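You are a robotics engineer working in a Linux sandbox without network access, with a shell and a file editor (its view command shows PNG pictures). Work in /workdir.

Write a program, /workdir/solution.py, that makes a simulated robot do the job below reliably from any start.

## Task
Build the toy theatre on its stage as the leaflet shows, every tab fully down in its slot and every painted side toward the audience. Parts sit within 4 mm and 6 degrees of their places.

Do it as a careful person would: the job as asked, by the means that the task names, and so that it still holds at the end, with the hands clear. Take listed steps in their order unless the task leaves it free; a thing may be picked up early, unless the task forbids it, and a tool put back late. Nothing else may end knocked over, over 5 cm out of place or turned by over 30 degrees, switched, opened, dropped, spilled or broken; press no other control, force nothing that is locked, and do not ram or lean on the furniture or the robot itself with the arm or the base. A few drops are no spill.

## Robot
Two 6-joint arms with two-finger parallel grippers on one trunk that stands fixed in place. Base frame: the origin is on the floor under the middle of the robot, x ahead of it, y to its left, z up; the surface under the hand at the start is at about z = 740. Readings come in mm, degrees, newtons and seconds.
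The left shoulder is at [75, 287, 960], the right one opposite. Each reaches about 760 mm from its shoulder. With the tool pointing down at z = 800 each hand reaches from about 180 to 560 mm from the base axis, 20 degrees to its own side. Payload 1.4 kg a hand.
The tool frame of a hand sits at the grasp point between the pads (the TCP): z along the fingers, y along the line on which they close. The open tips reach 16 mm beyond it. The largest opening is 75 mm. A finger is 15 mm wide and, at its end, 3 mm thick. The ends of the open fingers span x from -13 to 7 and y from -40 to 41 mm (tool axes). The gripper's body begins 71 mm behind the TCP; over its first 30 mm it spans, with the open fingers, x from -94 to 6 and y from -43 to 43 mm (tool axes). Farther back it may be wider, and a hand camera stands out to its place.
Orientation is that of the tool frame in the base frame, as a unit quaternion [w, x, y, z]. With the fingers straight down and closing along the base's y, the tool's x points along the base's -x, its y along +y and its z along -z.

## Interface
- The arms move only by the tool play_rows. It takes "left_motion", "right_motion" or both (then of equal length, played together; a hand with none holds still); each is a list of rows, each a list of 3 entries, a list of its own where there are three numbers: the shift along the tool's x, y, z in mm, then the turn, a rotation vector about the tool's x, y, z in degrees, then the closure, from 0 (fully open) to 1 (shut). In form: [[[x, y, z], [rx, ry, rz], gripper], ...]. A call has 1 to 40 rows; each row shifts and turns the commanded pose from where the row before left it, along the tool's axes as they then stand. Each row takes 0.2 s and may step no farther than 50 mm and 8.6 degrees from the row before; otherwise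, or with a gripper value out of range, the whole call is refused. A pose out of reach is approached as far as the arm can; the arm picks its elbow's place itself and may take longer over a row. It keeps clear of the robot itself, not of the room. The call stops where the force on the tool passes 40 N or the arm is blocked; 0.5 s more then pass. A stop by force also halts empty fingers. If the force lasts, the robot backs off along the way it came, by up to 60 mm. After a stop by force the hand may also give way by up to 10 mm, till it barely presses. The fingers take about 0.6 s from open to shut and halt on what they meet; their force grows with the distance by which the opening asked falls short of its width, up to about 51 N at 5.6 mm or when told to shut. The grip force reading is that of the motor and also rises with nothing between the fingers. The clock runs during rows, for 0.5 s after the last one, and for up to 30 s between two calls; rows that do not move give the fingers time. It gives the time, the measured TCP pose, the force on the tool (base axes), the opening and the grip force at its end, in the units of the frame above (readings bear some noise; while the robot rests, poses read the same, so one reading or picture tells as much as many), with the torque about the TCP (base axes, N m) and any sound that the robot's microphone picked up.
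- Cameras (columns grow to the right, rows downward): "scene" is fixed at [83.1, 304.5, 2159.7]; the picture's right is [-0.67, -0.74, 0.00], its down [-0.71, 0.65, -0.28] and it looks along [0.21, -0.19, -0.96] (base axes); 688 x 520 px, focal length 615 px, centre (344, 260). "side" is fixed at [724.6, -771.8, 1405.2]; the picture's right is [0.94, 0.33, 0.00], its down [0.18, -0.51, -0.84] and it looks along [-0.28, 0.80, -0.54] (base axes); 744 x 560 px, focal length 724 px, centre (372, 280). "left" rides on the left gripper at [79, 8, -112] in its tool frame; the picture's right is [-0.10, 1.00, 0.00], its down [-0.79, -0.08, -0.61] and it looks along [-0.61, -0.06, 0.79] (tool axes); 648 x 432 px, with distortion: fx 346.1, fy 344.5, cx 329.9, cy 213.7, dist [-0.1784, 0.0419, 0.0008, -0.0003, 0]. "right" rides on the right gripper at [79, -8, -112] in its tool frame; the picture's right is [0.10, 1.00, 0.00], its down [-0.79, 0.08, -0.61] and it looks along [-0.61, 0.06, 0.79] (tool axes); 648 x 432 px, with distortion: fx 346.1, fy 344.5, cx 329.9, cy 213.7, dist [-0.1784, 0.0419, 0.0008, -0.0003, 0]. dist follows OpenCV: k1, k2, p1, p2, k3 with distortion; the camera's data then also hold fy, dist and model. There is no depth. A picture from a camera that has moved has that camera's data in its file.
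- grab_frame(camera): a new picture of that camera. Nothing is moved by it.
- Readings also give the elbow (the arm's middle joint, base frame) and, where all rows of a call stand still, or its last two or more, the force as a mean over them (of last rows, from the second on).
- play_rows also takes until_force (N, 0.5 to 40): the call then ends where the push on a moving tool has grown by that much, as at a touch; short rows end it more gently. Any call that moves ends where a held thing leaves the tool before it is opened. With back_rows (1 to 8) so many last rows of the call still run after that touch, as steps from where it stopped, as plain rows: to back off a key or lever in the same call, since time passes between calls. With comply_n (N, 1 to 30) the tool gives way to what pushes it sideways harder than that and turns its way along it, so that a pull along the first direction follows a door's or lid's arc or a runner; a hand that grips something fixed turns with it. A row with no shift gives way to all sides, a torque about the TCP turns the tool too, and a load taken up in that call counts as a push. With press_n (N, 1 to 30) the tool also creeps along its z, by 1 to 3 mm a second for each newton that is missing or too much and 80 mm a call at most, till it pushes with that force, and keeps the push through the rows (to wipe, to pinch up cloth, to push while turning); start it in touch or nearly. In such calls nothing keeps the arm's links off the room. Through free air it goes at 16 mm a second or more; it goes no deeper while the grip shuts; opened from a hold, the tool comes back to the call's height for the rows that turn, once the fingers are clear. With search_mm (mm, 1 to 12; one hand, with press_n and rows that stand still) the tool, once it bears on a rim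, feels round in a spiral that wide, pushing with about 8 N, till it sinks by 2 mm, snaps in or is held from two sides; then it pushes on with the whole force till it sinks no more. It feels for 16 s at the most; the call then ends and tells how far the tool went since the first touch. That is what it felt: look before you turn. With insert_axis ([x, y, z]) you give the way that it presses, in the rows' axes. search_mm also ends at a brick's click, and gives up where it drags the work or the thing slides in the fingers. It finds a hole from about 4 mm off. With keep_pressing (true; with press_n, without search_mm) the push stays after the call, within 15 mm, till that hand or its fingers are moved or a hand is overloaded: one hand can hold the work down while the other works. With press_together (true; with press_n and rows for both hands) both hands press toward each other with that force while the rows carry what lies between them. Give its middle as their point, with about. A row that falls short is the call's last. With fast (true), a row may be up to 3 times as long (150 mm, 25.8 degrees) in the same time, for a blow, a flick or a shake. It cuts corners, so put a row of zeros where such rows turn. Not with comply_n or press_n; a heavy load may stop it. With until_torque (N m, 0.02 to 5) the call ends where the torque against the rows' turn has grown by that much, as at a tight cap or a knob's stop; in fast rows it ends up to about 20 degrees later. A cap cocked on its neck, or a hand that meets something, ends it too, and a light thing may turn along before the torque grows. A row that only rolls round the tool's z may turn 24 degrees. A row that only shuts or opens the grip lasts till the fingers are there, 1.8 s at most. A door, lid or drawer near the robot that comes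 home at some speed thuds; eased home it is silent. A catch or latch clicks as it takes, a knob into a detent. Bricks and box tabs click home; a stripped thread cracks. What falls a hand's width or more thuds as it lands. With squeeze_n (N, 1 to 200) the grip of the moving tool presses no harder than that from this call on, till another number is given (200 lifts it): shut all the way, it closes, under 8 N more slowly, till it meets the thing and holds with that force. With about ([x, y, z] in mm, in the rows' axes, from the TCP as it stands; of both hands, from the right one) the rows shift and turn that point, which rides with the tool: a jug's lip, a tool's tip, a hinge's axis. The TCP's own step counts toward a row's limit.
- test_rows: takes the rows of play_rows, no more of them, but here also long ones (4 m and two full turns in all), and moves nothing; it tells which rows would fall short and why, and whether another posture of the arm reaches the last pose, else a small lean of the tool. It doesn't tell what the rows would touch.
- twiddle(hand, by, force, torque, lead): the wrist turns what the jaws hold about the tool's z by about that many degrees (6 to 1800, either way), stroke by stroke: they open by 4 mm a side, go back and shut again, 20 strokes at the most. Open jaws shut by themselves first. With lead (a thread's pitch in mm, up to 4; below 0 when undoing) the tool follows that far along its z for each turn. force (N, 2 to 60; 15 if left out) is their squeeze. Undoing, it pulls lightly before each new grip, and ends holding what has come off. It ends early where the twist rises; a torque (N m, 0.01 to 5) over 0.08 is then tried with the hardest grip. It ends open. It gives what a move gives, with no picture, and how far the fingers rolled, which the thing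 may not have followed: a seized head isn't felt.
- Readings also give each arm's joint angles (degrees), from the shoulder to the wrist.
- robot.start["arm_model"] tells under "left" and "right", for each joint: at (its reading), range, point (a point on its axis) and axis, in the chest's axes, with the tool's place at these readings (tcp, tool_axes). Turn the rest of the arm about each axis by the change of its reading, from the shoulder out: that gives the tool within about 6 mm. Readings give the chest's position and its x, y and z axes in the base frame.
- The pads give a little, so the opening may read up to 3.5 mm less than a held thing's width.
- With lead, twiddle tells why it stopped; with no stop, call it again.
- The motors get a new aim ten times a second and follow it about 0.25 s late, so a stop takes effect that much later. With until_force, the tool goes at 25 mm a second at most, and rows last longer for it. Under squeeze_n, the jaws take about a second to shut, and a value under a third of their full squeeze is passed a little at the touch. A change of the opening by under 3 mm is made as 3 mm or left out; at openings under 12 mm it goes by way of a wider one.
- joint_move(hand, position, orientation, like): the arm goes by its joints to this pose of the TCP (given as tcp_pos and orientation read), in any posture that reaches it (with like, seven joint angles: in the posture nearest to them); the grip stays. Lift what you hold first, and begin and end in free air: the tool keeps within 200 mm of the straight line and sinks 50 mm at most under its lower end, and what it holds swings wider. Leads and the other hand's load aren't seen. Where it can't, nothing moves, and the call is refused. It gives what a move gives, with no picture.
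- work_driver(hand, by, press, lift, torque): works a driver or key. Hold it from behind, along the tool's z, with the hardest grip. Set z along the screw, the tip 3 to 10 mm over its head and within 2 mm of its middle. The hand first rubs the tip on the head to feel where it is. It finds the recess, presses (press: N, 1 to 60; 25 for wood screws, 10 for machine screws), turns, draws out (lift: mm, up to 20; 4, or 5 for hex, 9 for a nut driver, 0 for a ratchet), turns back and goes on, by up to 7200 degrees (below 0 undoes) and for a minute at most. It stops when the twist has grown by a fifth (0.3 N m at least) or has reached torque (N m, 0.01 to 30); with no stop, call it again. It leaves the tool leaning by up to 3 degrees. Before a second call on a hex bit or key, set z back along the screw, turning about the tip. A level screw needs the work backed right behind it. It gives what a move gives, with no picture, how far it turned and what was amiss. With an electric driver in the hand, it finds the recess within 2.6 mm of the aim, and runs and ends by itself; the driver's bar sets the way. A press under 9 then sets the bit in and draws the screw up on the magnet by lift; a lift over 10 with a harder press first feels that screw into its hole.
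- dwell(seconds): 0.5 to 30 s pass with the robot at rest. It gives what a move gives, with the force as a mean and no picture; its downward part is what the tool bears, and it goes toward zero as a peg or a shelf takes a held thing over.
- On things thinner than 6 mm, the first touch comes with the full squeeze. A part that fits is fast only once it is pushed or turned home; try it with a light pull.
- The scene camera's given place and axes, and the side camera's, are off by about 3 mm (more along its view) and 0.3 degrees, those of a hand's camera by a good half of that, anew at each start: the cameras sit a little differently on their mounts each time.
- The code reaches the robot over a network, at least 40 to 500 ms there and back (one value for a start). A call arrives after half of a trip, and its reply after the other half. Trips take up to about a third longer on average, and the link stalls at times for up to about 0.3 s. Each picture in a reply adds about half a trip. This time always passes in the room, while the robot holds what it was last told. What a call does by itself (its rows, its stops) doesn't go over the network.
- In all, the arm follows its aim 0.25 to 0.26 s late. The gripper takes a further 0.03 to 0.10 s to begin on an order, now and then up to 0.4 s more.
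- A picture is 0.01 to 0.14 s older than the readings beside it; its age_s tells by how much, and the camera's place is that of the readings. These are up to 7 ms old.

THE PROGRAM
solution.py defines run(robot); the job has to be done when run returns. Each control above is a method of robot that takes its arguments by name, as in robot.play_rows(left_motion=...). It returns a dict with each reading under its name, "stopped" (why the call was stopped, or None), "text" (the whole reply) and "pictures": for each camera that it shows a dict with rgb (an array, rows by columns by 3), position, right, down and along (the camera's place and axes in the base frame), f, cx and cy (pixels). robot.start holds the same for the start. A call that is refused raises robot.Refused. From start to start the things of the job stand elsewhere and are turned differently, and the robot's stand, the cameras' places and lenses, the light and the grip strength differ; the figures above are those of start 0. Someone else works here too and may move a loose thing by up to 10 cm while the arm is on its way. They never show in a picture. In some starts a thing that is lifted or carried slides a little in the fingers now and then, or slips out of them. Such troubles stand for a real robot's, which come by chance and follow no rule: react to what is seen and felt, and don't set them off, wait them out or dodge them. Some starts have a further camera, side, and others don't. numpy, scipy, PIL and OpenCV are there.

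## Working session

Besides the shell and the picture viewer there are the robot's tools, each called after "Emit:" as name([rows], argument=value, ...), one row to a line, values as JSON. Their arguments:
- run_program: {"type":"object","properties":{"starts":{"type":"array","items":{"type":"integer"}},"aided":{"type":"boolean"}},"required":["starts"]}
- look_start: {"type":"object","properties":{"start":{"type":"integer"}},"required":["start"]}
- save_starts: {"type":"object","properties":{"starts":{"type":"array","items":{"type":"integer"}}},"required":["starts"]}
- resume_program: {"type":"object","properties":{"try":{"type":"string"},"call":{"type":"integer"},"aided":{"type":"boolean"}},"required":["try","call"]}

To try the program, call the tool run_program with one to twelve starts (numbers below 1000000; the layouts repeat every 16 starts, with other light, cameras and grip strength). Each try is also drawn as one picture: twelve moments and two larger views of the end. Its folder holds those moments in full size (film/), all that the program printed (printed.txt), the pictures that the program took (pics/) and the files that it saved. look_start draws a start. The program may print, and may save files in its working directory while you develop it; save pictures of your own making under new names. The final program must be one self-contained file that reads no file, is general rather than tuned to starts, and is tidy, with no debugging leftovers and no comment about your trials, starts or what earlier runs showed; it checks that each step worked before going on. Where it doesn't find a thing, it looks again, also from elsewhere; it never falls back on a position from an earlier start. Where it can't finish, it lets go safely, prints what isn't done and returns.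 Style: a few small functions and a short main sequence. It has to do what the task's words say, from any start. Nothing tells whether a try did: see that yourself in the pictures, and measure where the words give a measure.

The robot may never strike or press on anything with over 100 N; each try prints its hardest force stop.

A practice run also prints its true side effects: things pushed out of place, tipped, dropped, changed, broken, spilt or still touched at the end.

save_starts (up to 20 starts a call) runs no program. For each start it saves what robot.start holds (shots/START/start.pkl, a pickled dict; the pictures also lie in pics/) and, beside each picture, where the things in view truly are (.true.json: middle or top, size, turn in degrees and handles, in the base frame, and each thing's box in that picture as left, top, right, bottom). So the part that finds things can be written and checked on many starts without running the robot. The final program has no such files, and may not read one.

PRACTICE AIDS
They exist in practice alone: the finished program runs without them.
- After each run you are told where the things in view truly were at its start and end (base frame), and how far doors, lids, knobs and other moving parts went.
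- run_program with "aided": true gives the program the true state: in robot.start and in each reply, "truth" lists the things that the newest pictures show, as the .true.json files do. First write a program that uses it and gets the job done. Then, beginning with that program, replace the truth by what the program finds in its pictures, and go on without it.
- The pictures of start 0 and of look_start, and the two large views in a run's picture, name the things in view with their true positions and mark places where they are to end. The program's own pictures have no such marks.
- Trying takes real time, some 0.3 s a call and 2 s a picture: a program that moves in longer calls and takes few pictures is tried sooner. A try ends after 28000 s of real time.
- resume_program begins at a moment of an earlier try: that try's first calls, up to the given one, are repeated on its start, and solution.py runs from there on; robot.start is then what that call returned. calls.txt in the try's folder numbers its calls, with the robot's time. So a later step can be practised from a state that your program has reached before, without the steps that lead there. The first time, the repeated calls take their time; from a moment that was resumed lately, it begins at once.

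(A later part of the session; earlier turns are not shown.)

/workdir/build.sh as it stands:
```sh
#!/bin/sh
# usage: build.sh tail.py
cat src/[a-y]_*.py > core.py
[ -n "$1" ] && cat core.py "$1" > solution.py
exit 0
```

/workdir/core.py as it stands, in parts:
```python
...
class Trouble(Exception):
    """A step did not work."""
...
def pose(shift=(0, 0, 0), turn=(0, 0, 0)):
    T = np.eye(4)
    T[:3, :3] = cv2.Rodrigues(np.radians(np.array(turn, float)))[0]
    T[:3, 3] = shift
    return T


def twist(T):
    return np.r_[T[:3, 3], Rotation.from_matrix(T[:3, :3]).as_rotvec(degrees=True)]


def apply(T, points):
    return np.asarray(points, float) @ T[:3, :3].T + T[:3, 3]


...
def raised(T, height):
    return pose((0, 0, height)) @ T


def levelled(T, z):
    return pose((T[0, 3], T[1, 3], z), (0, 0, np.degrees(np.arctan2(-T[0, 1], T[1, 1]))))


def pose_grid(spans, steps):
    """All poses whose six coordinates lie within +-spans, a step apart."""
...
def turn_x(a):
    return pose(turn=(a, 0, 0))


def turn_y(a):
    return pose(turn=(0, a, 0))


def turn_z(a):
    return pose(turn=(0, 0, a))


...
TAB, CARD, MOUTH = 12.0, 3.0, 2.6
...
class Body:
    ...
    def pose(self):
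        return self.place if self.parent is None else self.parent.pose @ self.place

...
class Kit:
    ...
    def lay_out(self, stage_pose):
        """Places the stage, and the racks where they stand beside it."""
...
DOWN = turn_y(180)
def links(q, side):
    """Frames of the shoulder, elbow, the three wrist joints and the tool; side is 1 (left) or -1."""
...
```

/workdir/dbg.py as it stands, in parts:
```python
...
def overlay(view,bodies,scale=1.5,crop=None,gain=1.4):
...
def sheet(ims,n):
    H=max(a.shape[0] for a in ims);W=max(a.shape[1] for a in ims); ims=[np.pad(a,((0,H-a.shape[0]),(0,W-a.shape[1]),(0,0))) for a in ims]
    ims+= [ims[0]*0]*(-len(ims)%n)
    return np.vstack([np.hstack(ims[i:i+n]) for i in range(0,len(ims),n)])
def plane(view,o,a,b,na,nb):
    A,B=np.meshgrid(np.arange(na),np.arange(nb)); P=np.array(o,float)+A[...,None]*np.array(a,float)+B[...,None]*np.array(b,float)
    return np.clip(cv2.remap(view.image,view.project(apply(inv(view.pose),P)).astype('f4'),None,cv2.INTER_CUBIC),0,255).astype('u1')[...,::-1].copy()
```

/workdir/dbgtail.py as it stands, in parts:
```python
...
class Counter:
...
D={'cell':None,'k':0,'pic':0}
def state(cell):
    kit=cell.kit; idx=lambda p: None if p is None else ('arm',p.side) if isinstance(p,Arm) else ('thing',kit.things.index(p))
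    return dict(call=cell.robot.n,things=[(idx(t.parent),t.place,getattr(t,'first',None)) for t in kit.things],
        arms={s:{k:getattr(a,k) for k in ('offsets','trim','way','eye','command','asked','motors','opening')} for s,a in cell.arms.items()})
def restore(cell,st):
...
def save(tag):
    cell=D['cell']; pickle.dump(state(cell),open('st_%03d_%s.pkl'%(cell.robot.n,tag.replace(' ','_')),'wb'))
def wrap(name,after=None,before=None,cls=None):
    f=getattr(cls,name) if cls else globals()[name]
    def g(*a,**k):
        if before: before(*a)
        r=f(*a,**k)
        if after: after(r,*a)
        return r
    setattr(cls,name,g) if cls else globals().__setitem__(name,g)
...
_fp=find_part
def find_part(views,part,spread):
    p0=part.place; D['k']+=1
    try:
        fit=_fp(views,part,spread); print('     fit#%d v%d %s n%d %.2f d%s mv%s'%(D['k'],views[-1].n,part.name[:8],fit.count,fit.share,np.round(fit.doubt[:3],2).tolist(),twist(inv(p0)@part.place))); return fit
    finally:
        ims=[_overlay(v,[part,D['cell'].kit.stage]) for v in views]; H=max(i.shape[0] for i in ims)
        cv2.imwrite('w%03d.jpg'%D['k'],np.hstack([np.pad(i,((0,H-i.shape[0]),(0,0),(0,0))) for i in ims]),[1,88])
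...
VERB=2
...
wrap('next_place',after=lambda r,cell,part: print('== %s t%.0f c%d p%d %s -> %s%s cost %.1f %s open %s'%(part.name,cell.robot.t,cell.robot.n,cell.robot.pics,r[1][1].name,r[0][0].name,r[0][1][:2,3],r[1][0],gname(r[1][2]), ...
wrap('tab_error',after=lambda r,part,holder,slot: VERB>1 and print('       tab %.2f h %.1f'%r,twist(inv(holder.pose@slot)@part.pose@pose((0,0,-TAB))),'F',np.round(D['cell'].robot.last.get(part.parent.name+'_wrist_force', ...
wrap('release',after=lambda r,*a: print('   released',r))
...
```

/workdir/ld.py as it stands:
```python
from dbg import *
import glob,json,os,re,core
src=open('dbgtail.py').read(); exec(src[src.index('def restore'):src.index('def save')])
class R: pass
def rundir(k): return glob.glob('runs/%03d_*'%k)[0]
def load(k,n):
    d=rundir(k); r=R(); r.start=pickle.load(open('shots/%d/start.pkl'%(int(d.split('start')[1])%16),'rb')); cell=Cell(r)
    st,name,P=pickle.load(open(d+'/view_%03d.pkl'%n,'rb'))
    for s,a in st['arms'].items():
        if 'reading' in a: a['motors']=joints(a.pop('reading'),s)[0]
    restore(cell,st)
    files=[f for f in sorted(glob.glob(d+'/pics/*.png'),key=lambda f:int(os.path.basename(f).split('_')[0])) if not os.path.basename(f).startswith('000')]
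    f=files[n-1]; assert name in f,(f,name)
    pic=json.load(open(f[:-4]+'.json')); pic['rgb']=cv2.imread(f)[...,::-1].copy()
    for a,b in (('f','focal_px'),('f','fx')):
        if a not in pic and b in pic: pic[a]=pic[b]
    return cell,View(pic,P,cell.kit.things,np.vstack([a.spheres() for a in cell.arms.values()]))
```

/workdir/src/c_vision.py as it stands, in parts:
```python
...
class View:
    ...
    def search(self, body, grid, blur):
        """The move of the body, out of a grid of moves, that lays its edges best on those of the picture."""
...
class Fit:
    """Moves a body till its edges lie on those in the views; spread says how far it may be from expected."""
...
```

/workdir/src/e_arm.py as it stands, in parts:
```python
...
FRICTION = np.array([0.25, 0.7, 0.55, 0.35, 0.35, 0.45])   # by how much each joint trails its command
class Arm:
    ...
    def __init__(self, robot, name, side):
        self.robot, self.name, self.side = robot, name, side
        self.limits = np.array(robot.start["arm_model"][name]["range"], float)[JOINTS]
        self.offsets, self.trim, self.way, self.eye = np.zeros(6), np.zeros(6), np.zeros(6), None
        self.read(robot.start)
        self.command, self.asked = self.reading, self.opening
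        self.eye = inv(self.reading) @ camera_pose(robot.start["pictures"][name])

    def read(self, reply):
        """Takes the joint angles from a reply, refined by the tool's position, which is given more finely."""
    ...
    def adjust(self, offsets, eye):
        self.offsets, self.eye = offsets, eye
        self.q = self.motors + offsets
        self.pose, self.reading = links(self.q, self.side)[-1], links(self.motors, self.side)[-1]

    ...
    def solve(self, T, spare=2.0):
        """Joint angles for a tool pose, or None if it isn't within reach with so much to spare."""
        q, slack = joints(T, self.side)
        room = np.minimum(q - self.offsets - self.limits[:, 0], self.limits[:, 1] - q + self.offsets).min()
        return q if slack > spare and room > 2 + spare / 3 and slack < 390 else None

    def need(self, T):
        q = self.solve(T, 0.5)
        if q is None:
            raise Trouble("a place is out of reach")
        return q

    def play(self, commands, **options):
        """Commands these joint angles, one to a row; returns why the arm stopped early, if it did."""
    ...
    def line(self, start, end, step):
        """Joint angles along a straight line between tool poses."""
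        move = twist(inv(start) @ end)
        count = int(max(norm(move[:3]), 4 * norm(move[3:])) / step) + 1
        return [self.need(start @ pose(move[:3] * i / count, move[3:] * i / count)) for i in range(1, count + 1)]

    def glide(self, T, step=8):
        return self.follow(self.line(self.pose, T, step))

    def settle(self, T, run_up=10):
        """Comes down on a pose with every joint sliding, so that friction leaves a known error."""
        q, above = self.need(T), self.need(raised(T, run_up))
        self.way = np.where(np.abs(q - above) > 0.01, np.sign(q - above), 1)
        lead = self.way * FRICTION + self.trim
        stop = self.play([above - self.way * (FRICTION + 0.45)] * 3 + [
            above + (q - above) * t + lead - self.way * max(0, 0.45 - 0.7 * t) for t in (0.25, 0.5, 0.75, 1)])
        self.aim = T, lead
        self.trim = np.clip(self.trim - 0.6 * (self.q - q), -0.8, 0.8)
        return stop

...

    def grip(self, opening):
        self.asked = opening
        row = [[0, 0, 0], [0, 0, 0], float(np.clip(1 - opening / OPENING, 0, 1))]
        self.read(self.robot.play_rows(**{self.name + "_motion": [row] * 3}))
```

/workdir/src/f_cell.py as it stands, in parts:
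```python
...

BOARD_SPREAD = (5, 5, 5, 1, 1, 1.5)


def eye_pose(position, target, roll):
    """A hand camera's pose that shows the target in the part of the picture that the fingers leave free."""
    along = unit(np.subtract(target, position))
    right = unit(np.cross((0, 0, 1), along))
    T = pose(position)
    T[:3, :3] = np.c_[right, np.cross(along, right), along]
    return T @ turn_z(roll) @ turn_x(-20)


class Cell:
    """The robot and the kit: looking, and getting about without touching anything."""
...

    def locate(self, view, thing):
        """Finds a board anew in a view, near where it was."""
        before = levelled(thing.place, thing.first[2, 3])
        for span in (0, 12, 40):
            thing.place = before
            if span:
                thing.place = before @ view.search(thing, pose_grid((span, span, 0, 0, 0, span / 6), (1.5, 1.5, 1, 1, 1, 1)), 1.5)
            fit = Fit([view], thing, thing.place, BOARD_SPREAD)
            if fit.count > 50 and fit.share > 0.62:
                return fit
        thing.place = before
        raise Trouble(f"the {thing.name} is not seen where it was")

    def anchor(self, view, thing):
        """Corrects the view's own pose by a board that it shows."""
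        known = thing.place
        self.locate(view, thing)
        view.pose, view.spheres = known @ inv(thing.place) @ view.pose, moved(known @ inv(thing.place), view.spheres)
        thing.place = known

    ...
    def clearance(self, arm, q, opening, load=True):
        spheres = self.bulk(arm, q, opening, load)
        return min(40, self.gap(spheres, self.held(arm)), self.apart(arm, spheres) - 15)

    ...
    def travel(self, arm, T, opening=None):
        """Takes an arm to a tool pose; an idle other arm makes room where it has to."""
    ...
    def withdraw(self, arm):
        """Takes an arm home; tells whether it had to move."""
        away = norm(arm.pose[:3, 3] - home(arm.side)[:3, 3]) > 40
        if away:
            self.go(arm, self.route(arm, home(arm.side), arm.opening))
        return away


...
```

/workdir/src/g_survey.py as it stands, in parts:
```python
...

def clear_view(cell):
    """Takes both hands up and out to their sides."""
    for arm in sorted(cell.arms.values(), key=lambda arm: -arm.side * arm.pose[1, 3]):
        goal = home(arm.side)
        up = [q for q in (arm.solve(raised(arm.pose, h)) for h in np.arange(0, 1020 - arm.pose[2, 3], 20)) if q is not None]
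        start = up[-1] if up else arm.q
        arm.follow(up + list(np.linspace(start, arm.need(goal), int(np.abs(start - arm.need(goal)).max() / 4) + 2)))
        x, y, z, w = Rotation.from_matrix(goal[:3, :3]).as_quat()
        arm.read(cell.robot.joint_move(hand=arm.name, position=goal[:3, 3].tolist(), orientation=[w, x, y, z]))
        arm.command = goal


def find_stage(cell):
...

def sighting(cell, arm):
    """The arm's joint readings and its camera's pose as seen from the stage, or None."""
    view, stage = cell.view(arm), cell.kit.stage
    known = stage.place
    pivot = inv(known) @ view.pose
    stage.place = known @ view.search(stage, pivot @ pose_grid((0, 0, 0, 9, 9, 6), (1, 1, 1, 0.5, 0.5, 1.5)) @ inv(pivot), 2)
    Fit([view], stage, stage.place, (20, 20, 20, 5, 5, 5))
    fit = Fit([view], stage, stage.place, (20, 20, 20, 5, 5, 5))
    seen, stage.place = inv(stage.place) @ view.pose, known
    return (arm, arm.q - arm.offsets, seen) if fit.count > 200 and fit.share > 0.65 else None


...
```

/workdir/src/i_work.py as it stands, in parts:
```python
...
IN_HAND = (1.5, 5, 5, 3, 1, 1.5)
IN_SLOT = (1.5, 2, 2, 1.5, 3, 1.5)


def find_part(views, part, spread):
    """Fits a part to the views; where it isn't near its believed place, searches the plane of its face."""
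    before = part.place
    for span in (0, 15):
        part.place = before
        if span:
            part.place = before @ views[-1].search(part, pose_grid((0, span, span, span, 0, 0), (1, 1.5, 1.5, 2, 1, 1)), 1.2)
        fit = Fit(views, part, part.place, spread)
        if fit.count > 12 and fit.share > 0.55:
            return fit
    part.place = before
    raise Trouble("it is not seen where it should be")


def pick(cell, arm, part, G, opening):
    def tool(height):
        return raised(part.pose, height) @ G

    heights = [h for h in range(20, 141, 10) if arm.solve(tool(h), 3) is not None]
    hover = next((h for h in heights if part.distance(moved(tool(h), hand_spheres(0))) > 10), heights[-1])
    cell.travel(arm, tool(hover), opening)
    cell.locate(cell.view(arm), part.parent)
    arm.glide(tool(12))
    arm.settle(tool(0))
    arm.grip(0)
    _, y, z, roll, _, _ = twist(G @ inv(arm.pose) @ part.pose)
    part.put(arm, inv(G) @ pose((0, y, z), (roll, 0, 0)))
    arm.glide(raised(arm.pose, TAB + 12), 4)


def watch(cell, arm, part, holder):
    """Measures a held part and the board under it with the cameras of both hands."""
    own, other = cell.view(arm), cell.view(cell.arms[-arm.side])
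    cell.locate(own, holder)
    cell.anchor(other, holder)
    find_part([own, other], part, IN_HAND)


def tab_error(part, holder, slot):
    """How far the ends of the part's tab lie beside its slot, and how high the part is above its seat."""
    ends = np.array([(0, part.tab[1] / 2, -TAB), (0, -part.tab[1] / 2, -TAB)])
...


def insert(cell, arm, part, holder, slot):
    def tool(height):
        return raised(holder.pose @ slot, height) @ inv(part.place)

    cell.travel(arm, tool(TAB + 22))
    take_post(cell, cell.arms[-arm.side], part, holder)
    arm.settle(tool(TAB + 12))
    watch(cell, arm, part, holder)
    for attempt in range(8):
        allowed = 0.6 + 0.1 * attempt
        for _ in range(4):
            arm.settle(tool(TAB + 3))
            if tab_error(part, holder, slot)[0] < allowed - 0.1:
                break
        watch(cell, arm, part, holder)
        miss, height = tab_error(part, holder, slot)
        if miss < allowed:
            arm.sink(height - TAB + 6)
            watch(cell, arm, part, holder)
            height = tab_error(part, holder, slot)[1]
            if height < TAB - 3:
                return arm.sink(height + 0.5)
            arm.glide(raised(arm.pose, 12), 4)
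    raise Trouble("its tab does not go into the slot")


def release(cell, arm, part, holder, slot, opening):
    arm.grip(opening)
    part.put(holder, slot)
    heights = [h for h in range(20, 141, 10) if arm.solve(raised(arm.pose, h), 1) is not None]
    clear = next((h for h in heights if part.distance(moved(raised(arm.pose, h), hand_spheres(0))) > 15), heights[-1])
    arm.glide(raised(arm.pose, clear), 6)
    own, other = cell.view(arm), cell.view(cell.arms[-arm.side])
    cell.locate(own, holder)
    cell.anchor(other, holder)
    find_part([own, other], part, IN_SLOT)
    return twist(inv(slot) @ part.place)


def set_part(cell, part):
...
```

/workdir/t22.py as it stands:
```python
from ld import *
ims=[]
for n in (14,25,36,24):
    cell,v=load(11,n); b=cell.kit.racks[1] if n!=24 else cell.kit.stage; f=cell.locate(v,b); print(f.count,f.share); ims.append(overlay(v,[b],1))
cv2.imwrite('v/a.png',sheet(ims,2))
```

View /workdir/v/a.png

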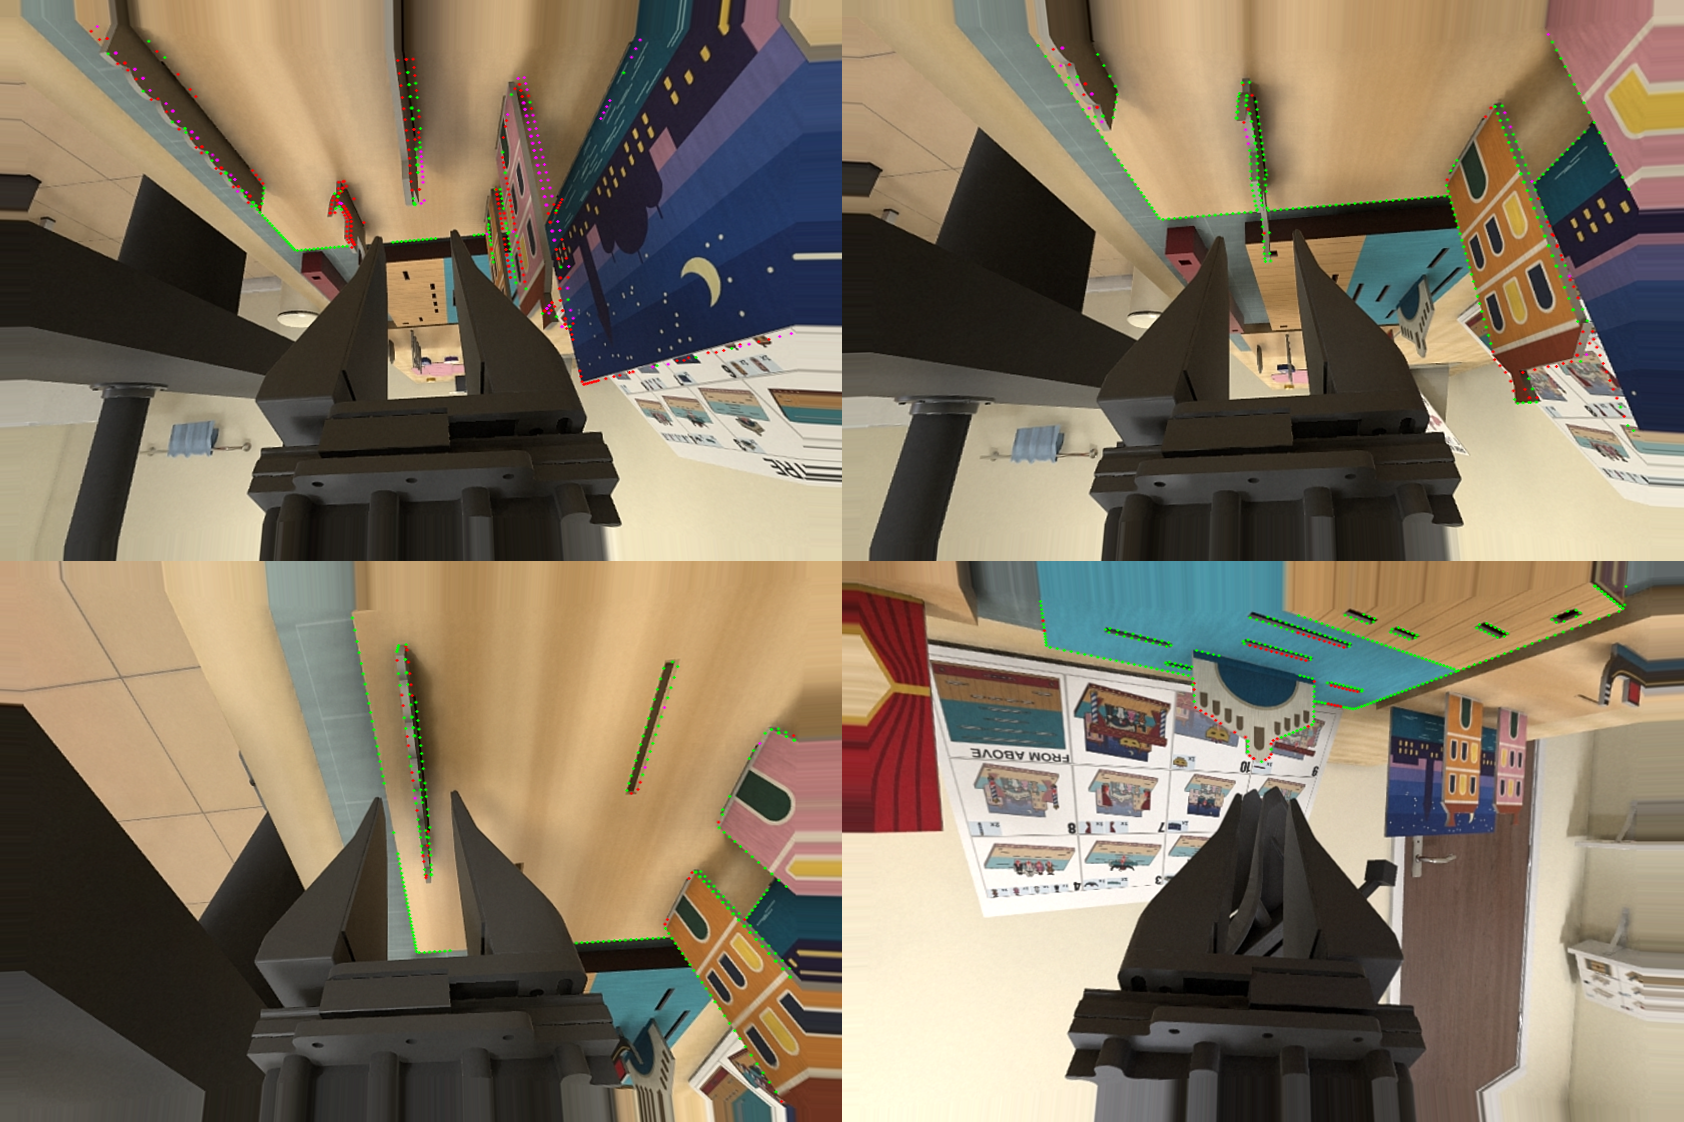

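```bash
cd /workdir && python3 - <<'E'
p='/workdir/src/e_arm.py'; s=open(p).read()
a=s.index('    def settle('); b=s.index('    def grip(')
s=s[:a]+'''    def settle(self, T):
        """Comes down on a pose with every joint sliding, so that friction leaves an error that can be learnt."""
        q, above = self.need(T), self.need(raised(T, 10))
        again = self.aim is not None and norm(self.aim[0][:3, 3] - T[:3, 3]) < 25
        self.landings = self.landings + 1 if again else 0
        self.trim = self.trim if again else self.trim / 2
        self.way = self.aim[1] if again else np.where(np.abs(q - above) > 0.05, np.sign(q - above), 1)
        lead = FRICTION + self.trim
        self.play([above + self.way * (self.trim - FRICTION - 0.5)] * 3 + [
            above + (q - above) * t + self.way * (lead - max(0, 0.5 - 0.8 * t)) for t in (0.25, 0.5, 0.75, 1)])
        self.trim = np.clip(self.trim - self.way * (self.q - q) / min(1.2 + self.landings, 3.5), -1.5, 1.5)
        self.aim = T, self.way, np.where(np.abs(q - above) > 0.3, FRICTION + self.trim, lead)

    def sink(self, depth):
        """Goes on down from where the arm last settled."""
        T, way, lead = self.aim
        self.aim = raised(T, -depth), way, lead
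        return self.play([q + way * lead for q in self.line(T, self.aim[0], 3.5)])

'''+s[b:]
s=s.replace('''        self.read(robot.start)
        self.command, self.asked = self.reading, self.opening
''','''        self.read(robot.start)
        self.command, self.asked, self.aim, self.landings = self.reading, self.opening, None, 0
''')
open(p,'w').write(s)

p='/workdir/src/f_cell.py'; s=open(p).read()
a=s.index('    def locate('); b=s.index('    def anchor(')
s=s[:a]+'''    def locate(self, view, thing):
        """Finds a board anew in a view, near where it was."""
        thing.place = levelled(thing.place, thing.first[2, 3])
        return find([view], thing, BOARD_SPREAD, BOARD_SEARCHES, 40)

'''+s[b:]
s=s.replace('''BOARD_SPREAD = (5, 5, 5, 1, 1, 1.5)
''','''BOARD_SPREAD = (5, 5, 5, 1, 1, 1.5)
BOARD_SEARCHES = [pose_grid((6, 6, 5, 0, 0, 0), (1, 1, 1, 1, 1, 1)), pose_grid((16, 16, 4, 0, 0, 3), (2, 2, 4, 1, 1, 1)),
                  pose_grid((50, 50, 0, 0, 0, 8), (2, 2, 1, 1, 1, 2))]
''').replace("turn_x(-20)","turn_x(-17)")
open(p,'w').write(s)

p='/workdir/src/c_vision.py'; s=open(p).read()
s=s.rstrip('\n')+'''


def find(views, body, spread, searches, needed):
    """Fits a body to the views, from its believed place and then from the best of ever wider searches."""
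    before, best = body.place, None
    for grid in [None] + searches:
        body.place = before
        if grid is not None:
            body.place = before @ views[-1].search(body, grid, 1.2)
        fit = Fit(views, body, body.place, spread)
        if best is None or fit.count * fit.share > 1.05 * best.count * best.share:
            best, place = fit, body.place
        if best.count > needed and best.share > (0.85 if grid is None else 0.7):
            break
    if best.count < needed or best.share < 0.55:
        body.place = before
        raise Trouble(f"the {body.name} is not seen where it should be")
    body.place = place
    return best


'''
open(p,'w').write(s)

p='/workdir/src/i_work.py'; s=open(p).read()
a=s.index('def find_part('); b=s.index('def pick(')
s=s[:a]+'''def find_part(views, part, spread):
    return find(views, part, spread, PART_SEARCHES, 12)


'''+s[b:]
s=s.replace('''IN_SLOT = (1.5, 2, 2, 1.5, 3, 1.5)
''','''IN_SLOT = (1.5, 2, 2, 1.5, 3, 1.5)
PART_SEARCHES = [pose_grid((0, 6, 6, 3, 0, 0), (1, 1, 1, 1.5, 1, 1)), pose_grid((0, 21, 21, 20, 0, 0), (1, 1.5, 1.5, 2, 1, 1))]
''')
a=s.index('    for attempt in range(8):'); b=s.index('def release(')
s=s[:a]+'''    for attempt in range(6):
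        for _ in range(3):
            arm.settle(tool(TAB + 4))
            if tab_error(part, holder, slot)[0] < 0.8:
                break
        watch(cell, arm, part, holder)
        miss, height = tab_error(part, holder, slot)
        if miss < 0.9 + 0.1 * attempt:
            arm.sink(height - TAB + 6)
            watch(cell, arm, part, holder)
            height = tab_error(part, holder, slot)[1]
            if height < TAB - 2:
                return arm.sink(height + 0.5)
            arm.glide(raised(arm.pose, 12), 4)
    raise Trouble("its tab does not go into the slot")


'''+s[b:]
open(p,'w').write(s)

p='/workdir/src/g_survey.py'; s=open(p).read()
a=s.index('def sighting(')
s=s[:a]+'''def sighting(cell, arm, thing):
    """The arm's joint readings and its camera's pose as seen from a board, or None."""
    view, known = cell.view(arm), thing.place
    pivot = inv(known) @ view.pose
    thing.place = known @ view.search(thing, pivot @ pose_grid((0, 0, 0, 9, 9, 6), (1, 1, 1, 0.5, 0.5, 1.5)) @ inv(pivot), 2)
    Fit([view], thing, thing.place, (20, 20, 20, 5, 5, 5))
    fit = Fit([view], thing, thing.place, (20, 20, 20, 5, 5, 5))
    seen, thing.place = inv(cell.kit.stage.place) @ known @ inv(thing.place) @ view.pose, known
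    return (arm, arm.motors, seen) if fit.count > 120 and fit.share > 0.7 else None


def survey_pose(cell, arm, x, y, z, tilt, pitch, roll):
    """A tool pose over the arm's own side of the kit, drawn back till it is within reach."""
    T = cell.kit.stage.place @ pose((x, y * arm.side, z)) @ turn_x(-tilt * arm.side) @ turn_y(pitch) @ turn_z(roll * arm.side)
    for back in range(0, 170, 20):
        q = arm.solve(pose((-back, 0, 0)) @ T @ DOWN, 20)
        if q is not None and cell.clearance(arm, q, 20) > 30:
            return pose((-back, 0, 0)) @ T @ DOWN


def calibrate(cell):
    """Looks at the boards from several postures, and works out the joints' offsets and the cameras' places."""
    kit, sightings = cell.kit, []
    stage, eyes = kit.stage.place, {side: arm.eye for side, arm in cell.arms.items()}

    def misfit(x):
        errors = [x / np.r_[6, 6, 4, 0.5, np.tile([2.5] * 6 + [1.6] * 3 + [0.2] * 3, 2)]]
        for arm, q, seen in sightings:
            own = x[4:16] if arm.side > 0 else x[16:]
            camera = links(q + own[:6], arm.side)[-1] @ pose(own[6:9], own[9:]) @ eyes[arm.side]
            error = twist(inv(stage @ pose(x[:3], (0, 0, x[3])) @ seen) @ camera) / (1, 1, 1, 0.2, 0.2, 0.2)
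            errors.append(error / (1 + error @ error / 30) ** 0.25)
        return np.concatenate(errors)

    for side, arm in cell.arms.items():
        for numbers in SURVEY:
            T = survey_pose(cell, arm, *numbers)
            if T is not None:
                cell.travel(arm, T, 20)
                sightings += filter(None, [sighting(cell, arm, kit.racks[side] if numbers[1] > 200 else kit.stage)])
                found = least_squares(misfit, np.zeros(28)).x
                for each, own in zip(cell.arms.values(), (found[4:16], found[16:])):
                    each.adjust(own[:6], pose(own[6:9], own[9:]) @ eyes[each.side])
                kit.lay_out(stage @ pose(found[:3], (0, 0, found[3])))
        if sum(each is arm for each, _, _ in sightings) < 3:
            raise Trouble("a hand camera does not find the stage")
        cell.withdraw(arm)
    return found, misfit(found)


'''
s=s.replace('''def clear_view(cell):''','''# x, y, z of the tool over the stage's middle, and its sideways tilt, pitch and roll
SURVEY = [(-70, 60, 210, 0, -10, 0), (-50, 70, 190, 10, 0, -90), (-20, 20, 150, 40, 0, -90), (-90, 40, 110, 5, 0, -90),
          (-60, -20, 150, 10, 0, 80), (-150, 110, 150, 15, -25, -20), (-110, 280, 200, 0, -5, 0),
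          (-60, 330, 190, 0, 0, -90)]


def clear_view(cell):''')
open(p,'w').write(s)

p='/workdir/dbgtail.py'; s=open(p).read()
s+='''wrap('settle',cls=Arm,after=lambda r,a,T: VERB>1 and print('       settle',(a.pose-T)[:3,3],'way',a.way.astype(int),'trim',np.round(a.trim,2).tolist()))
wrap('sighting',after=lambda r,cell,arm,thing: r is None and print('   no sighting',arm.name,thing.name,D['pic']))
'''
s=s.replace("'command','asked','motors','opening'","'command','asked','motors','opening','aim','landings'").replace('''twist(inv(holder.pose@slot)@part.pose@pose((0,0,-TAB))),'F',np.round(D['cell'].robot.last.get(part.parent.name+'_wrist_force',0),0)))''','''twist(inv(holder.pose@slot)@part.pose@pose((0,0,-TAB)))))''')
open(p,'w').write(s)
E
cat > tail1.py <<'E'
def run(robot):
    cell=Cell(Counter(robot)); D['cell']=cell
    try:
        clear_view(cell); find_stage(cell); print(twist(cell.kit.stage.place))
        cell.kit.beam.place=cell.kit.stage.place@pose((-140,0,0))
        x,m=calibrate(cell); print('cal',x,'\n',m[28:].reshape(-1,6).std(0),len(m[28:])//6,twist(cell.kit.stage.place))
        for n in ["bridge","gondola","wave","harlequin","lady","clown","doctor","pink house","orange house","backdrop","left curtain","right curtain","left column","right column"]: set_part(cell,cell.kit.parts[n])
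        save('end')
    except Exception: traceback.print_exc(file=__import__('sys').stdout)
    print('\n'*60)
E
cat dbgtail.py tail1.py > tail.py; ./build.sh tail.py; python3 fake.py 13 | tail -3 | cut -c1-150; python3 t22.py
```

```text
  right curtain  right -> stage [-54.  -96.6] cost 7.2 pinch(-2,90) z=(0.00,0.17,-0.98) cam(-0.0,-1.0) open [29.0, 29.0] 0.2s | 1.5s rows [44, 122]
  left column    right -> stage [-82. 116.] cost 10.0 pinch(0,105) z=(0.77,-0.00,-0.64) cam(-0.6,0.0) open [39, 47] 0.5s | 6.2s rows [101, 196]
  right column   right -> stage [ -82. -116.] cost 6.3 pinch(0,105) z=(0.30,0.17,-0.94) cam(-0.8,-0.5) open [47, 47] 0.4s | 3.3s rows [63, 153]
84.64339240370987 0.8457204348543829
103.93861733008409 0.9662188840026483
131.0222416774411 0.9310170011978404
278.4434338413926 0.8840755069839815
```

Emit:
run_program(starts=[13])

```text
start 13: the program ran to its end; ended at 176 s after 55 calls; force stops 0; side effects: th bridge is still touched; picture: runs/014_start13/film.png
truly, at the start (base frame, mm): toy stage middle [431.0, 18.0, 760.0], turned -91.0 degrees; cream bridge middle [411.0, 351.0, 795.0], turned -91.0 degrees; black gondola middle [354.0, 249.0, 781.0], turned -91.0 degrees; teal wave strip middle [300.0, 344.0, 771.0], turned -91.0 degrees; red harlequin figure middle [346.0, -291.0, 791.0], turned -91.0 degrees; pink lady figure middle [345.0, -347.0, 791.0], turned -91.0 degrees; white clown figure middle [348.0, -179.0, 794.0], turned -91.0 degrees; black doctor figure middle [347.0, -235.0, 792.0], turned -91.0 degrees; orange house middle [464.0, 230.0, 822.0], turned -91.0 degrees; pink house middle [465.0, 320.0, 822.0], turned -91.0 degrees; blue backdrop middle [522.0, 299.0, 829.0], turned -91.0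 degrees; left red curtain middle [512.0, -195.0, 822.0], turned -91.0 degrees; right red curtain middle [511.0, -275.0, 822.0], turned -91.0 degrees; gold mask crest middle [291.0, -262.0, 784.0], turned -91.0 degrees; striped column middle [456.0, -309.0, 829.0], turned -91.0 degrees; striped column middle [455.0, -356.0, 829.0], turned -91.0 degrees
truly, at the end (base frame, mm): toy stage middle [431.0, 18.0, 760.0], turned -91.0 degrees; cream bridge middle [492.0, 19.0, 813.0], turned -90.0 degrees; black gondola middle [354.0, 249.0, 781.0], turned -91.0 degrees; teal wave strip middle [300.0, 344.0, 771.0], turned -91.0 degrees; red harlequin figure middle [346.0, -291.0, 791.0], turned -91.0 degrees; pink lady figure middle [345.0, -347.0, 791.0], turned -91.0 degrees; white clown figure middle [348.0, -179.0, 794.0], turned -91.0 degrees; black doctor figure middle [347.0, -235.0, 792.0], turned -91.0 degrees; orange house middle [464.0, 230.0, 822.0], turned -91.0 degrees; pink house middle [465.0, 320.0, 822.0], turned -91.0 degrees; blue backdrop middle [522.0, 299.0, 829.0], turned -91.0 degrees; left red curtain middle [512.0, -195.0, 822.0], turned -91.0 degrees; right red curtain middle [511.0, -275.0, 822.0], turned -91.0 degrees; gold mask crest middle [291.0, -262.0, 784.0], turned -91.0 degrees; striped column middle [456.0, -309.0, 829.0], turned -91.0 degrees; striped column middle [455.0, -356.0, 829.0], turned -91.0 degrees
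 [3.4 3.1 2.2 2.3 2.1 3.8] 13 [435.8  30.1 767.5   0.    0.    1.1]
== bridge t129 c39 p15 left -> stage[58.  0.] cost 7.5 pinch(0,50) z=(-0.00,-0.50,-0.87) open [29.0, 29.0]
       loc v16 rack n85 0.91 d[0.1, 0.48, 0.18] at[-2.5 -0.4 -2.   0.6  0.3 -0.3]
       settle [-2.  -0.7 -0.5] way [ 1  1  1 -1  1  1] trim [0.03, 0.12, -0.35, -0.05, 0.08, -0.08]
       grip 0 2.5
       settle [-0.6 -0.4  1. ] way [ 1  1  1 -1  1  1] trim [-0.11, 0.03, 0.13, 0.4, -0.16, -0.01]
       loc v17 stage n347 0.96 d[0.04, 0.2, 0.09] at[-0.9 -3.9 -0.6 -0.1 -0.3 -0.2]
       loc v18 stage n335 0.84 d[0.17, 0.13, 0.11] at[ 0.9  3.1  2.7  0.3 -0.2 -0.1]
     fit#1 v18 bridge n91 0.67 d[0.09, 0.23, 0.12] mv[-2.1 -3.5 -5.7 -0.9  1.  -0.9]
       settle [-0.4 -0.  -1.2] way [ 1  1  1 -1  1  1] trim [-0.07, 0.06, -0.07, 0.19, -0.0, -0.04]
       tab 0.48 h 14.9 [-0.4 -0.4  2.9 -0.3  0.1  0.1]
       loc v19 stage n344 0.96 d[0.04, 0.21, 0.09] at[-1.2 -4.  -0.5 -0.1 -0.3 -0.2]
       loc v20 stage n310 0.89 d[0.16, 0.13, 0.1] at[ 1.1  3.2  3.   0.3 -0.3 -0. ]
Traceback (most recent call last):
  File "solution.py", line 1109, in run
    for n in ["bridge","gondola","wave","harlequin","lady","clown","doctor","pink house","orange house","backdrop","left curtain","right curtain","left column","right column"]: set_part(cell,cell.kit.parts[n])
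                                                                                                                                                                                 ~~~~~~~~^^^^^^^^^^^^^^^^^^^^^^^^
  File "solution.py", line 1022, in set_part
    insert(cell, arm, part, holder, slot)
    ~~~~~~^^^^^^^^^^^^^^^^^^^^^^^^^^^^^^^
  File "solution.py", line 993, in insert
    watch(cell, arm, part, holder)
    ~~~~~^^^^^^^^^^^^^^^^^^^^^^^^^
  File "solution.py", line 970, in watch
    find_part([own, other], part, IN_HAND)
    ~~~~~~~~~^^^^^^^^^^^^^^^^^^^^^^^^^^^^^
  File "solution.py", line 1083, in find_part
    fit=_fp(views,part,spread); print('     fit#%d v%d %s n%d %.2f d%s mv%s'%(D['k'],views[-1].n,part.name[:8],fit.count,fit.share,np.round(fit.doubt[:3],2).tolist(),twist(inv(p0)@part.place))); return fit
  File "solution.py", line 946, in find_part
    return find(views, part, spread, PART_SEARCHES, 12)
  File "solution.py", line 432, in find
    raise Trouble(f"the {body.name} is not seen where it should be")
<run_path>.Trouble: the bridge is not seen where it should be
```

```bash
cd /workdir && head -8 runs/014_start13/printed.txt; cat > t23.py <<'E'
from ld import *
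import sys
k=int(sys.argv[1]); ims=[]; S=[]
for n in range(2,int(sys.argv[2])+1):
    cell,v=load(k,n); name=pickle.load(open(rundir(k)+'/view_%03d.pkl'%n,'rb'))[1]; arm=cell.arms[1 if name=='left' else -1]
    Y=apply(inv(cell.kit.stage.pose),arm.pose[:3,3])[1]; thing=cell.kit.racks[arm.side] if abs(Y)>200 else cell.kit.stage
    cell.view=lambda a: v
    fits=[]; F=core.Fit
    def FF(*a):
        f=F(*a); fits.append((f,thing.place)); return f
    core.Fit=FF; r=sighting(cell,arm,thing); core.Fit=F; f,P=fits[-1]; known=thing.place; thing.place=P
    print(n,name,thing.name,'%d %.2f'%(f.count,f.share),twist(inv(known)@P),f.doubt); ims.append(overlay(v,[thing],0.5)); S.append(r and (arm.side,)+r[1:])
cv2.imwrite('v/a.png',sheet(ims,4)); pickle.dump(S,open('S.pkl','wb'))
E
python3 t23.py 14 15
```

```text
[428.3  19.9 771.    0.    0.   -0.9]
   no sighting left rack 8
cal [ 7.3 10.4 -3.5  2.  -1.9  0.2  1.6 -0.5 -0.5  2.2 -1.   4.1 -3.   0.   0.1 -0.1  2.   0.6 -0.4 -3.2  0.8  0.   2.4  0.7 -2.4 -0.1 -0.2 -0. ] 
 [3.4 3.1 2.2 2.3 2.1 3.8] 13 [435.8  30.1 767.5   0.    0.    1.1]
== bridge t129 c39 p15 left -> stage[58.  0.] cost 7.5 pinch(0,50) z=(-0.00,-0.50,-0.87) open [29.0, 29.0]
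       loc v16 rack n85 0.91 d[0.1, 0.48, 0.18] at[-2.5 -0.4 -2.   0.6  0.3 -0.3]
       settle [-2.  -0.7 -0.5] way [ 1  1  1 -1  1  1] trim [0.03, 0.12, -0.35, -0.05, 0.08, -0.08]
       grip 0 2.5
2 left stage 544 0.97 [  3.54 -11.13   2.22  -0.    -1.33  -2.16] [0.1  0.1  0.19 0.13 0.08 0.06]
3 left stage 408 1.00 [-4.4  13.01 -1.44 -0.16  1.2   2.04] [0.06 0.21 0.21 0.11 0.14 0.05]
4 left stage 243 1.00 [ 9.04 -8.04  2.8   0.15 -2.   -0.76] [0.11 0.26 0.21 0.12 0.09 0.08]
5 left stage 401 1.00 [-6.69  8.26 -2.38  0.23  1.18  1.2 ] [0.06 0.18 0.17 0.08 0.09 0.05]
6 left stage 475 0.80 [ 2.25 -0.03  0.14  0.36  0.02 -0.23] [0.28 0.12 0.24 0.07 0.08 0.06]
7 left rack 151 0.91 [-1.59  1.83 -1.49  0.39 -0.07 -0.14] [0.12 0.19 0.23 0.29 0.18 0.06]
8 left rack 91 0.91 [ 2.58  1.66 -0.46  0.82 -0.08 -0.  ] [0.15 0.28 0.33 0.21 0.2  0.09]
9 right stage 516 0.98 [  0.31 -12.42  -5.54  -1.35   2.79   0.28] [0.11 0.11 0.19 0.12 0.08 0.06]
10 right stage 446 1.00 [-3.12  9.21  4.42  0.44 -1.89 -0.28] [0.06 0.22 0.21 0.09 0.13 0.05]
11 right stage 218 1.00 [ 0.91 -1.25 -6.82 -0.08  1.61  0.5 ] [0.14 0.28 0.24 0.13 0.09 0.09]
12 right stage 437 1.00 [ 0.13  1.77  9.99  0.38 -2.17  0.08] [0.05 0.16 0.14 0.06 0.08 0.04]
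13 right stage 553 0.83 [ 1.32 -2.94 -7.58  0.3   0.41 -0.07] [0.24 0.11 0.21 0.07 0.06 0.06]
14 right rack 138 0.84 [-4.48 -2.08  2.62 -0.14  0.17  0.06] [0.17 0.14 0.22 0.2  0.13 0.07]
15 right rack 136 0.91 [-0.43 -5.48  0.2  -0.2   0.92  0.04] [0.14 0.19 0.2  0.12 0.16 0.07]
```

View /workdir/v/a.png

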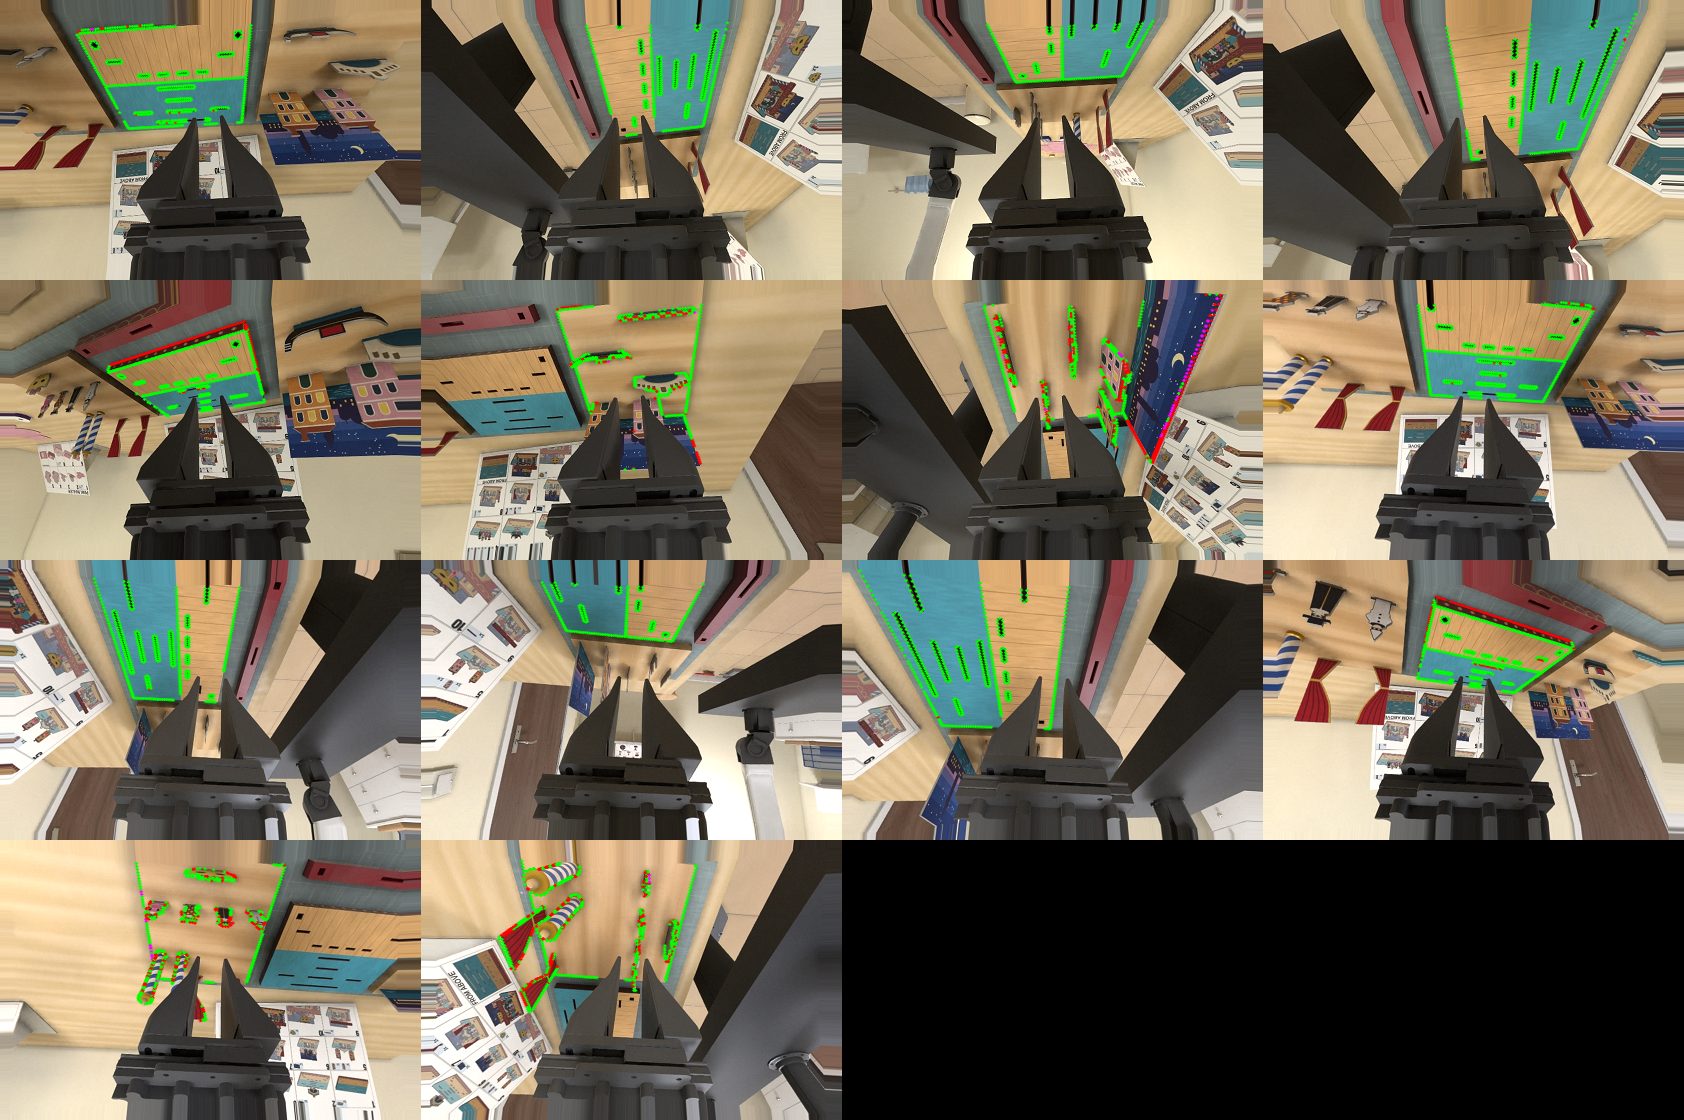

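```bash
cd /workdir && python3 - <<'E'
p='/workdir/src/g_survey.py'; s=open(p).read()
s=s.replace('''    seen, thing.place = inv(cell.kit.stage.place) @ known @ inv(thing.place) @ view.pose, known
    return (arm, arm.motors, seen) if fit.count > 120 and fit.share > 0.7 else None
''','''    seen, thing.place = known @ inv(thing.place) @ view.pose, known
    return (arm, arm.motors, inv(cell.kit.stage.place) @ seen) if fit.count > 80 and fit.share > 0.7 else None
''')
open(p,'w').write(s)
E
./build.sh; python3 t23.py 14 15 >/dev/null; cat > t24.py <<'E'
from ld import *
S=[s for s in pickle.load(open('S.pkl','rb')) if s]
cell,v=load(14,2); eyes={s:a.eye for s,a in cell.arms.items()}; stage=cell.kit.stage.place
def flex(q,side):
    sh,el,pi,ya,T=links(q,side); r=lambda A:np.hypot(*(A[:2,3]-(60,300*side)))
    return np.array([0,(r(ya)-350)/200,(r(ya)-r(el)-200)/200,0,0,0])
def misfit(x,fl):
    errors = [x / np.r_[6, 6, 4, 0.5, np.tile([2.5] * 6 + [1.6] * 3 + [0.2] * 3, 2),[1]*6]]
    for side,q,seen in S:
        own = x[4:16] if side > 0 else x[16:28]
        camera = links(q + own[:6]+fl*flex(q,side)*x[28:], side)[-1] @ pose(own[6:9], own[9:]) @ eyes[side]
        error = twist(inv(stage @ pose(x[:3], (0, 0, x[3])) @ seen) @ camera) / (1, 1, 1, 0.2, 0.2, 0.2)
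        errors.append(error / (1 + error @ error / 30) ** 0.25)
    return np.concatenate(errors)
for fl in (0,1):
    r=least_squares(misfit,np.zeros(34),args=(fl,)); print(r.x,r.cost,twist(stage@pose(r.x[:3],(0,0,r.x[3])))); print(r.fun[34:].reshape(-1,6)*[1,1,1,.2,.2,.2])
cell,v=load(14,13); sighting; cell.view=lambda a:v
st=cell.kit.stage; find([v],st,(20,20,20,5,5,5),BOARD_SEARCHES,40); 
im=plane(v,apply(st.pose,(-100,140,6)),st.pose[:3,1]*-.2,st.pose[:3,2]*-.2,1400,180); cv2.line(im,(0,30),(20,30),(0,255,0));cv2.line(im,(0,123),(20,123),(0,255,0));cv2.line(im,(0,140),(20,140),(0,255,255)); cv2.imwrite('v/a.png',np.clip(im*2.5,0,255).astype('u1'))
E
python3 t24.py
```

```text
[ 4.64  9.03 -1.48  1.71 -2.1  -0.21  0.86  0.82 -0.57  1.73 -0.88  1.99 -0.06  0.04 -0.07 -0.04  1.92 -0.4   0.64 -3.2   0.82  0.38  1.89  0.55 -1.95  0.05 -0.02 -0.    0.    0.    0.    0.    0.
  0.  ] 38.208633825432216 [433.12  28.82 769.52   0.     0.     0.76]
[[-0.79  0.52  0.34  0.13 -0.07  0.08]
 [ 0.88  0.4   0.85 -0.27 -0.21  0.08]
 [ 0.49 -0.39 -0.36 -0.22  0.14  0.07]
 [-0.53  0.82 -0.14 -0.19 -0.11  0.03]
 [-0.35  0.15  0.49  0.16  0.17 -0.17]
 [ 0.31 -1.89 -0.57  0.05  0.12  0.11]
 [-0.93  0.09 -0.87  0.49 -0.13 -0.16]
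 [ 0.32  0.64 -0.47  0.01  0.1  -0.09]
 [-1.3  -0.48 -1.01 -0.21  0.1   0.14]
 [-0.39  0.56  0.41 -0.21 -0.11 -0.07]
 [ 0.34  1.86  0.15 -0.03  0.2  -0.18]
 [-0.38 -0.02  0.91  0.04 -0.18  0.18]
 [ 0.8  -1.65  0.47  0.19 -0.22 -0.08]
 [ 0.32 -0.89  0.67  0.24  0.13  0.14]]
[ 4.04  8.87 -0.95  1.69 -2.07 -0.34  0.87  0.94 -0.59  1.74 -0.92  1.97 -0.01  0.01 -0.05 -0.03  1.93 -0.58  0.69 -3.09  0.8   0.4   1.88  0.6  -1.86  0.09 -0.01 -0.   -0.    0.3  -0.01  0.    0.
  0.  ] 36.38517163122817 [432.53  28.67 770.05   0.     0.     0.75]
[[-0.69  0.57  0.42  0.2  -0.05  0.11]
 [ 0.88  0.2   0.95 -0.23 -0.24  0.05]
 [ 0.47 -0.61 -0.29 -0.2   0.13  0.02]
 [-0.46  0.63 -0.06 -0.15 -0.14  0.01]
 [-0.19  0.38  0.42  0.03  0.14 -0.19]
 [ 0.13 -1.84 -0.8  -0.02  0.13  0.13]
 [-1.09  0.4  -0.95  0.5  -0.07 -0.11]
 [ 0.23  0.69 -0.33  0.08  0.08 -0.13]
 [-1.33 -0.66 -0.93 -0.18  0.13  0.16]
 [-0.36  0.3   0.5  -0.19 -0.09 -0.02]
 [ 0.23  1.64  0.26  0.02  0.24 -0.15]
 [-0.58  0.26  0.84 -0.08 -0.15  0.22]
 [ 0.97 -1.62  0.2   0.1  -0.22 -0.09]
 [ 0.53 -0.57  0.51  0.23  0.05  0.07]]
```

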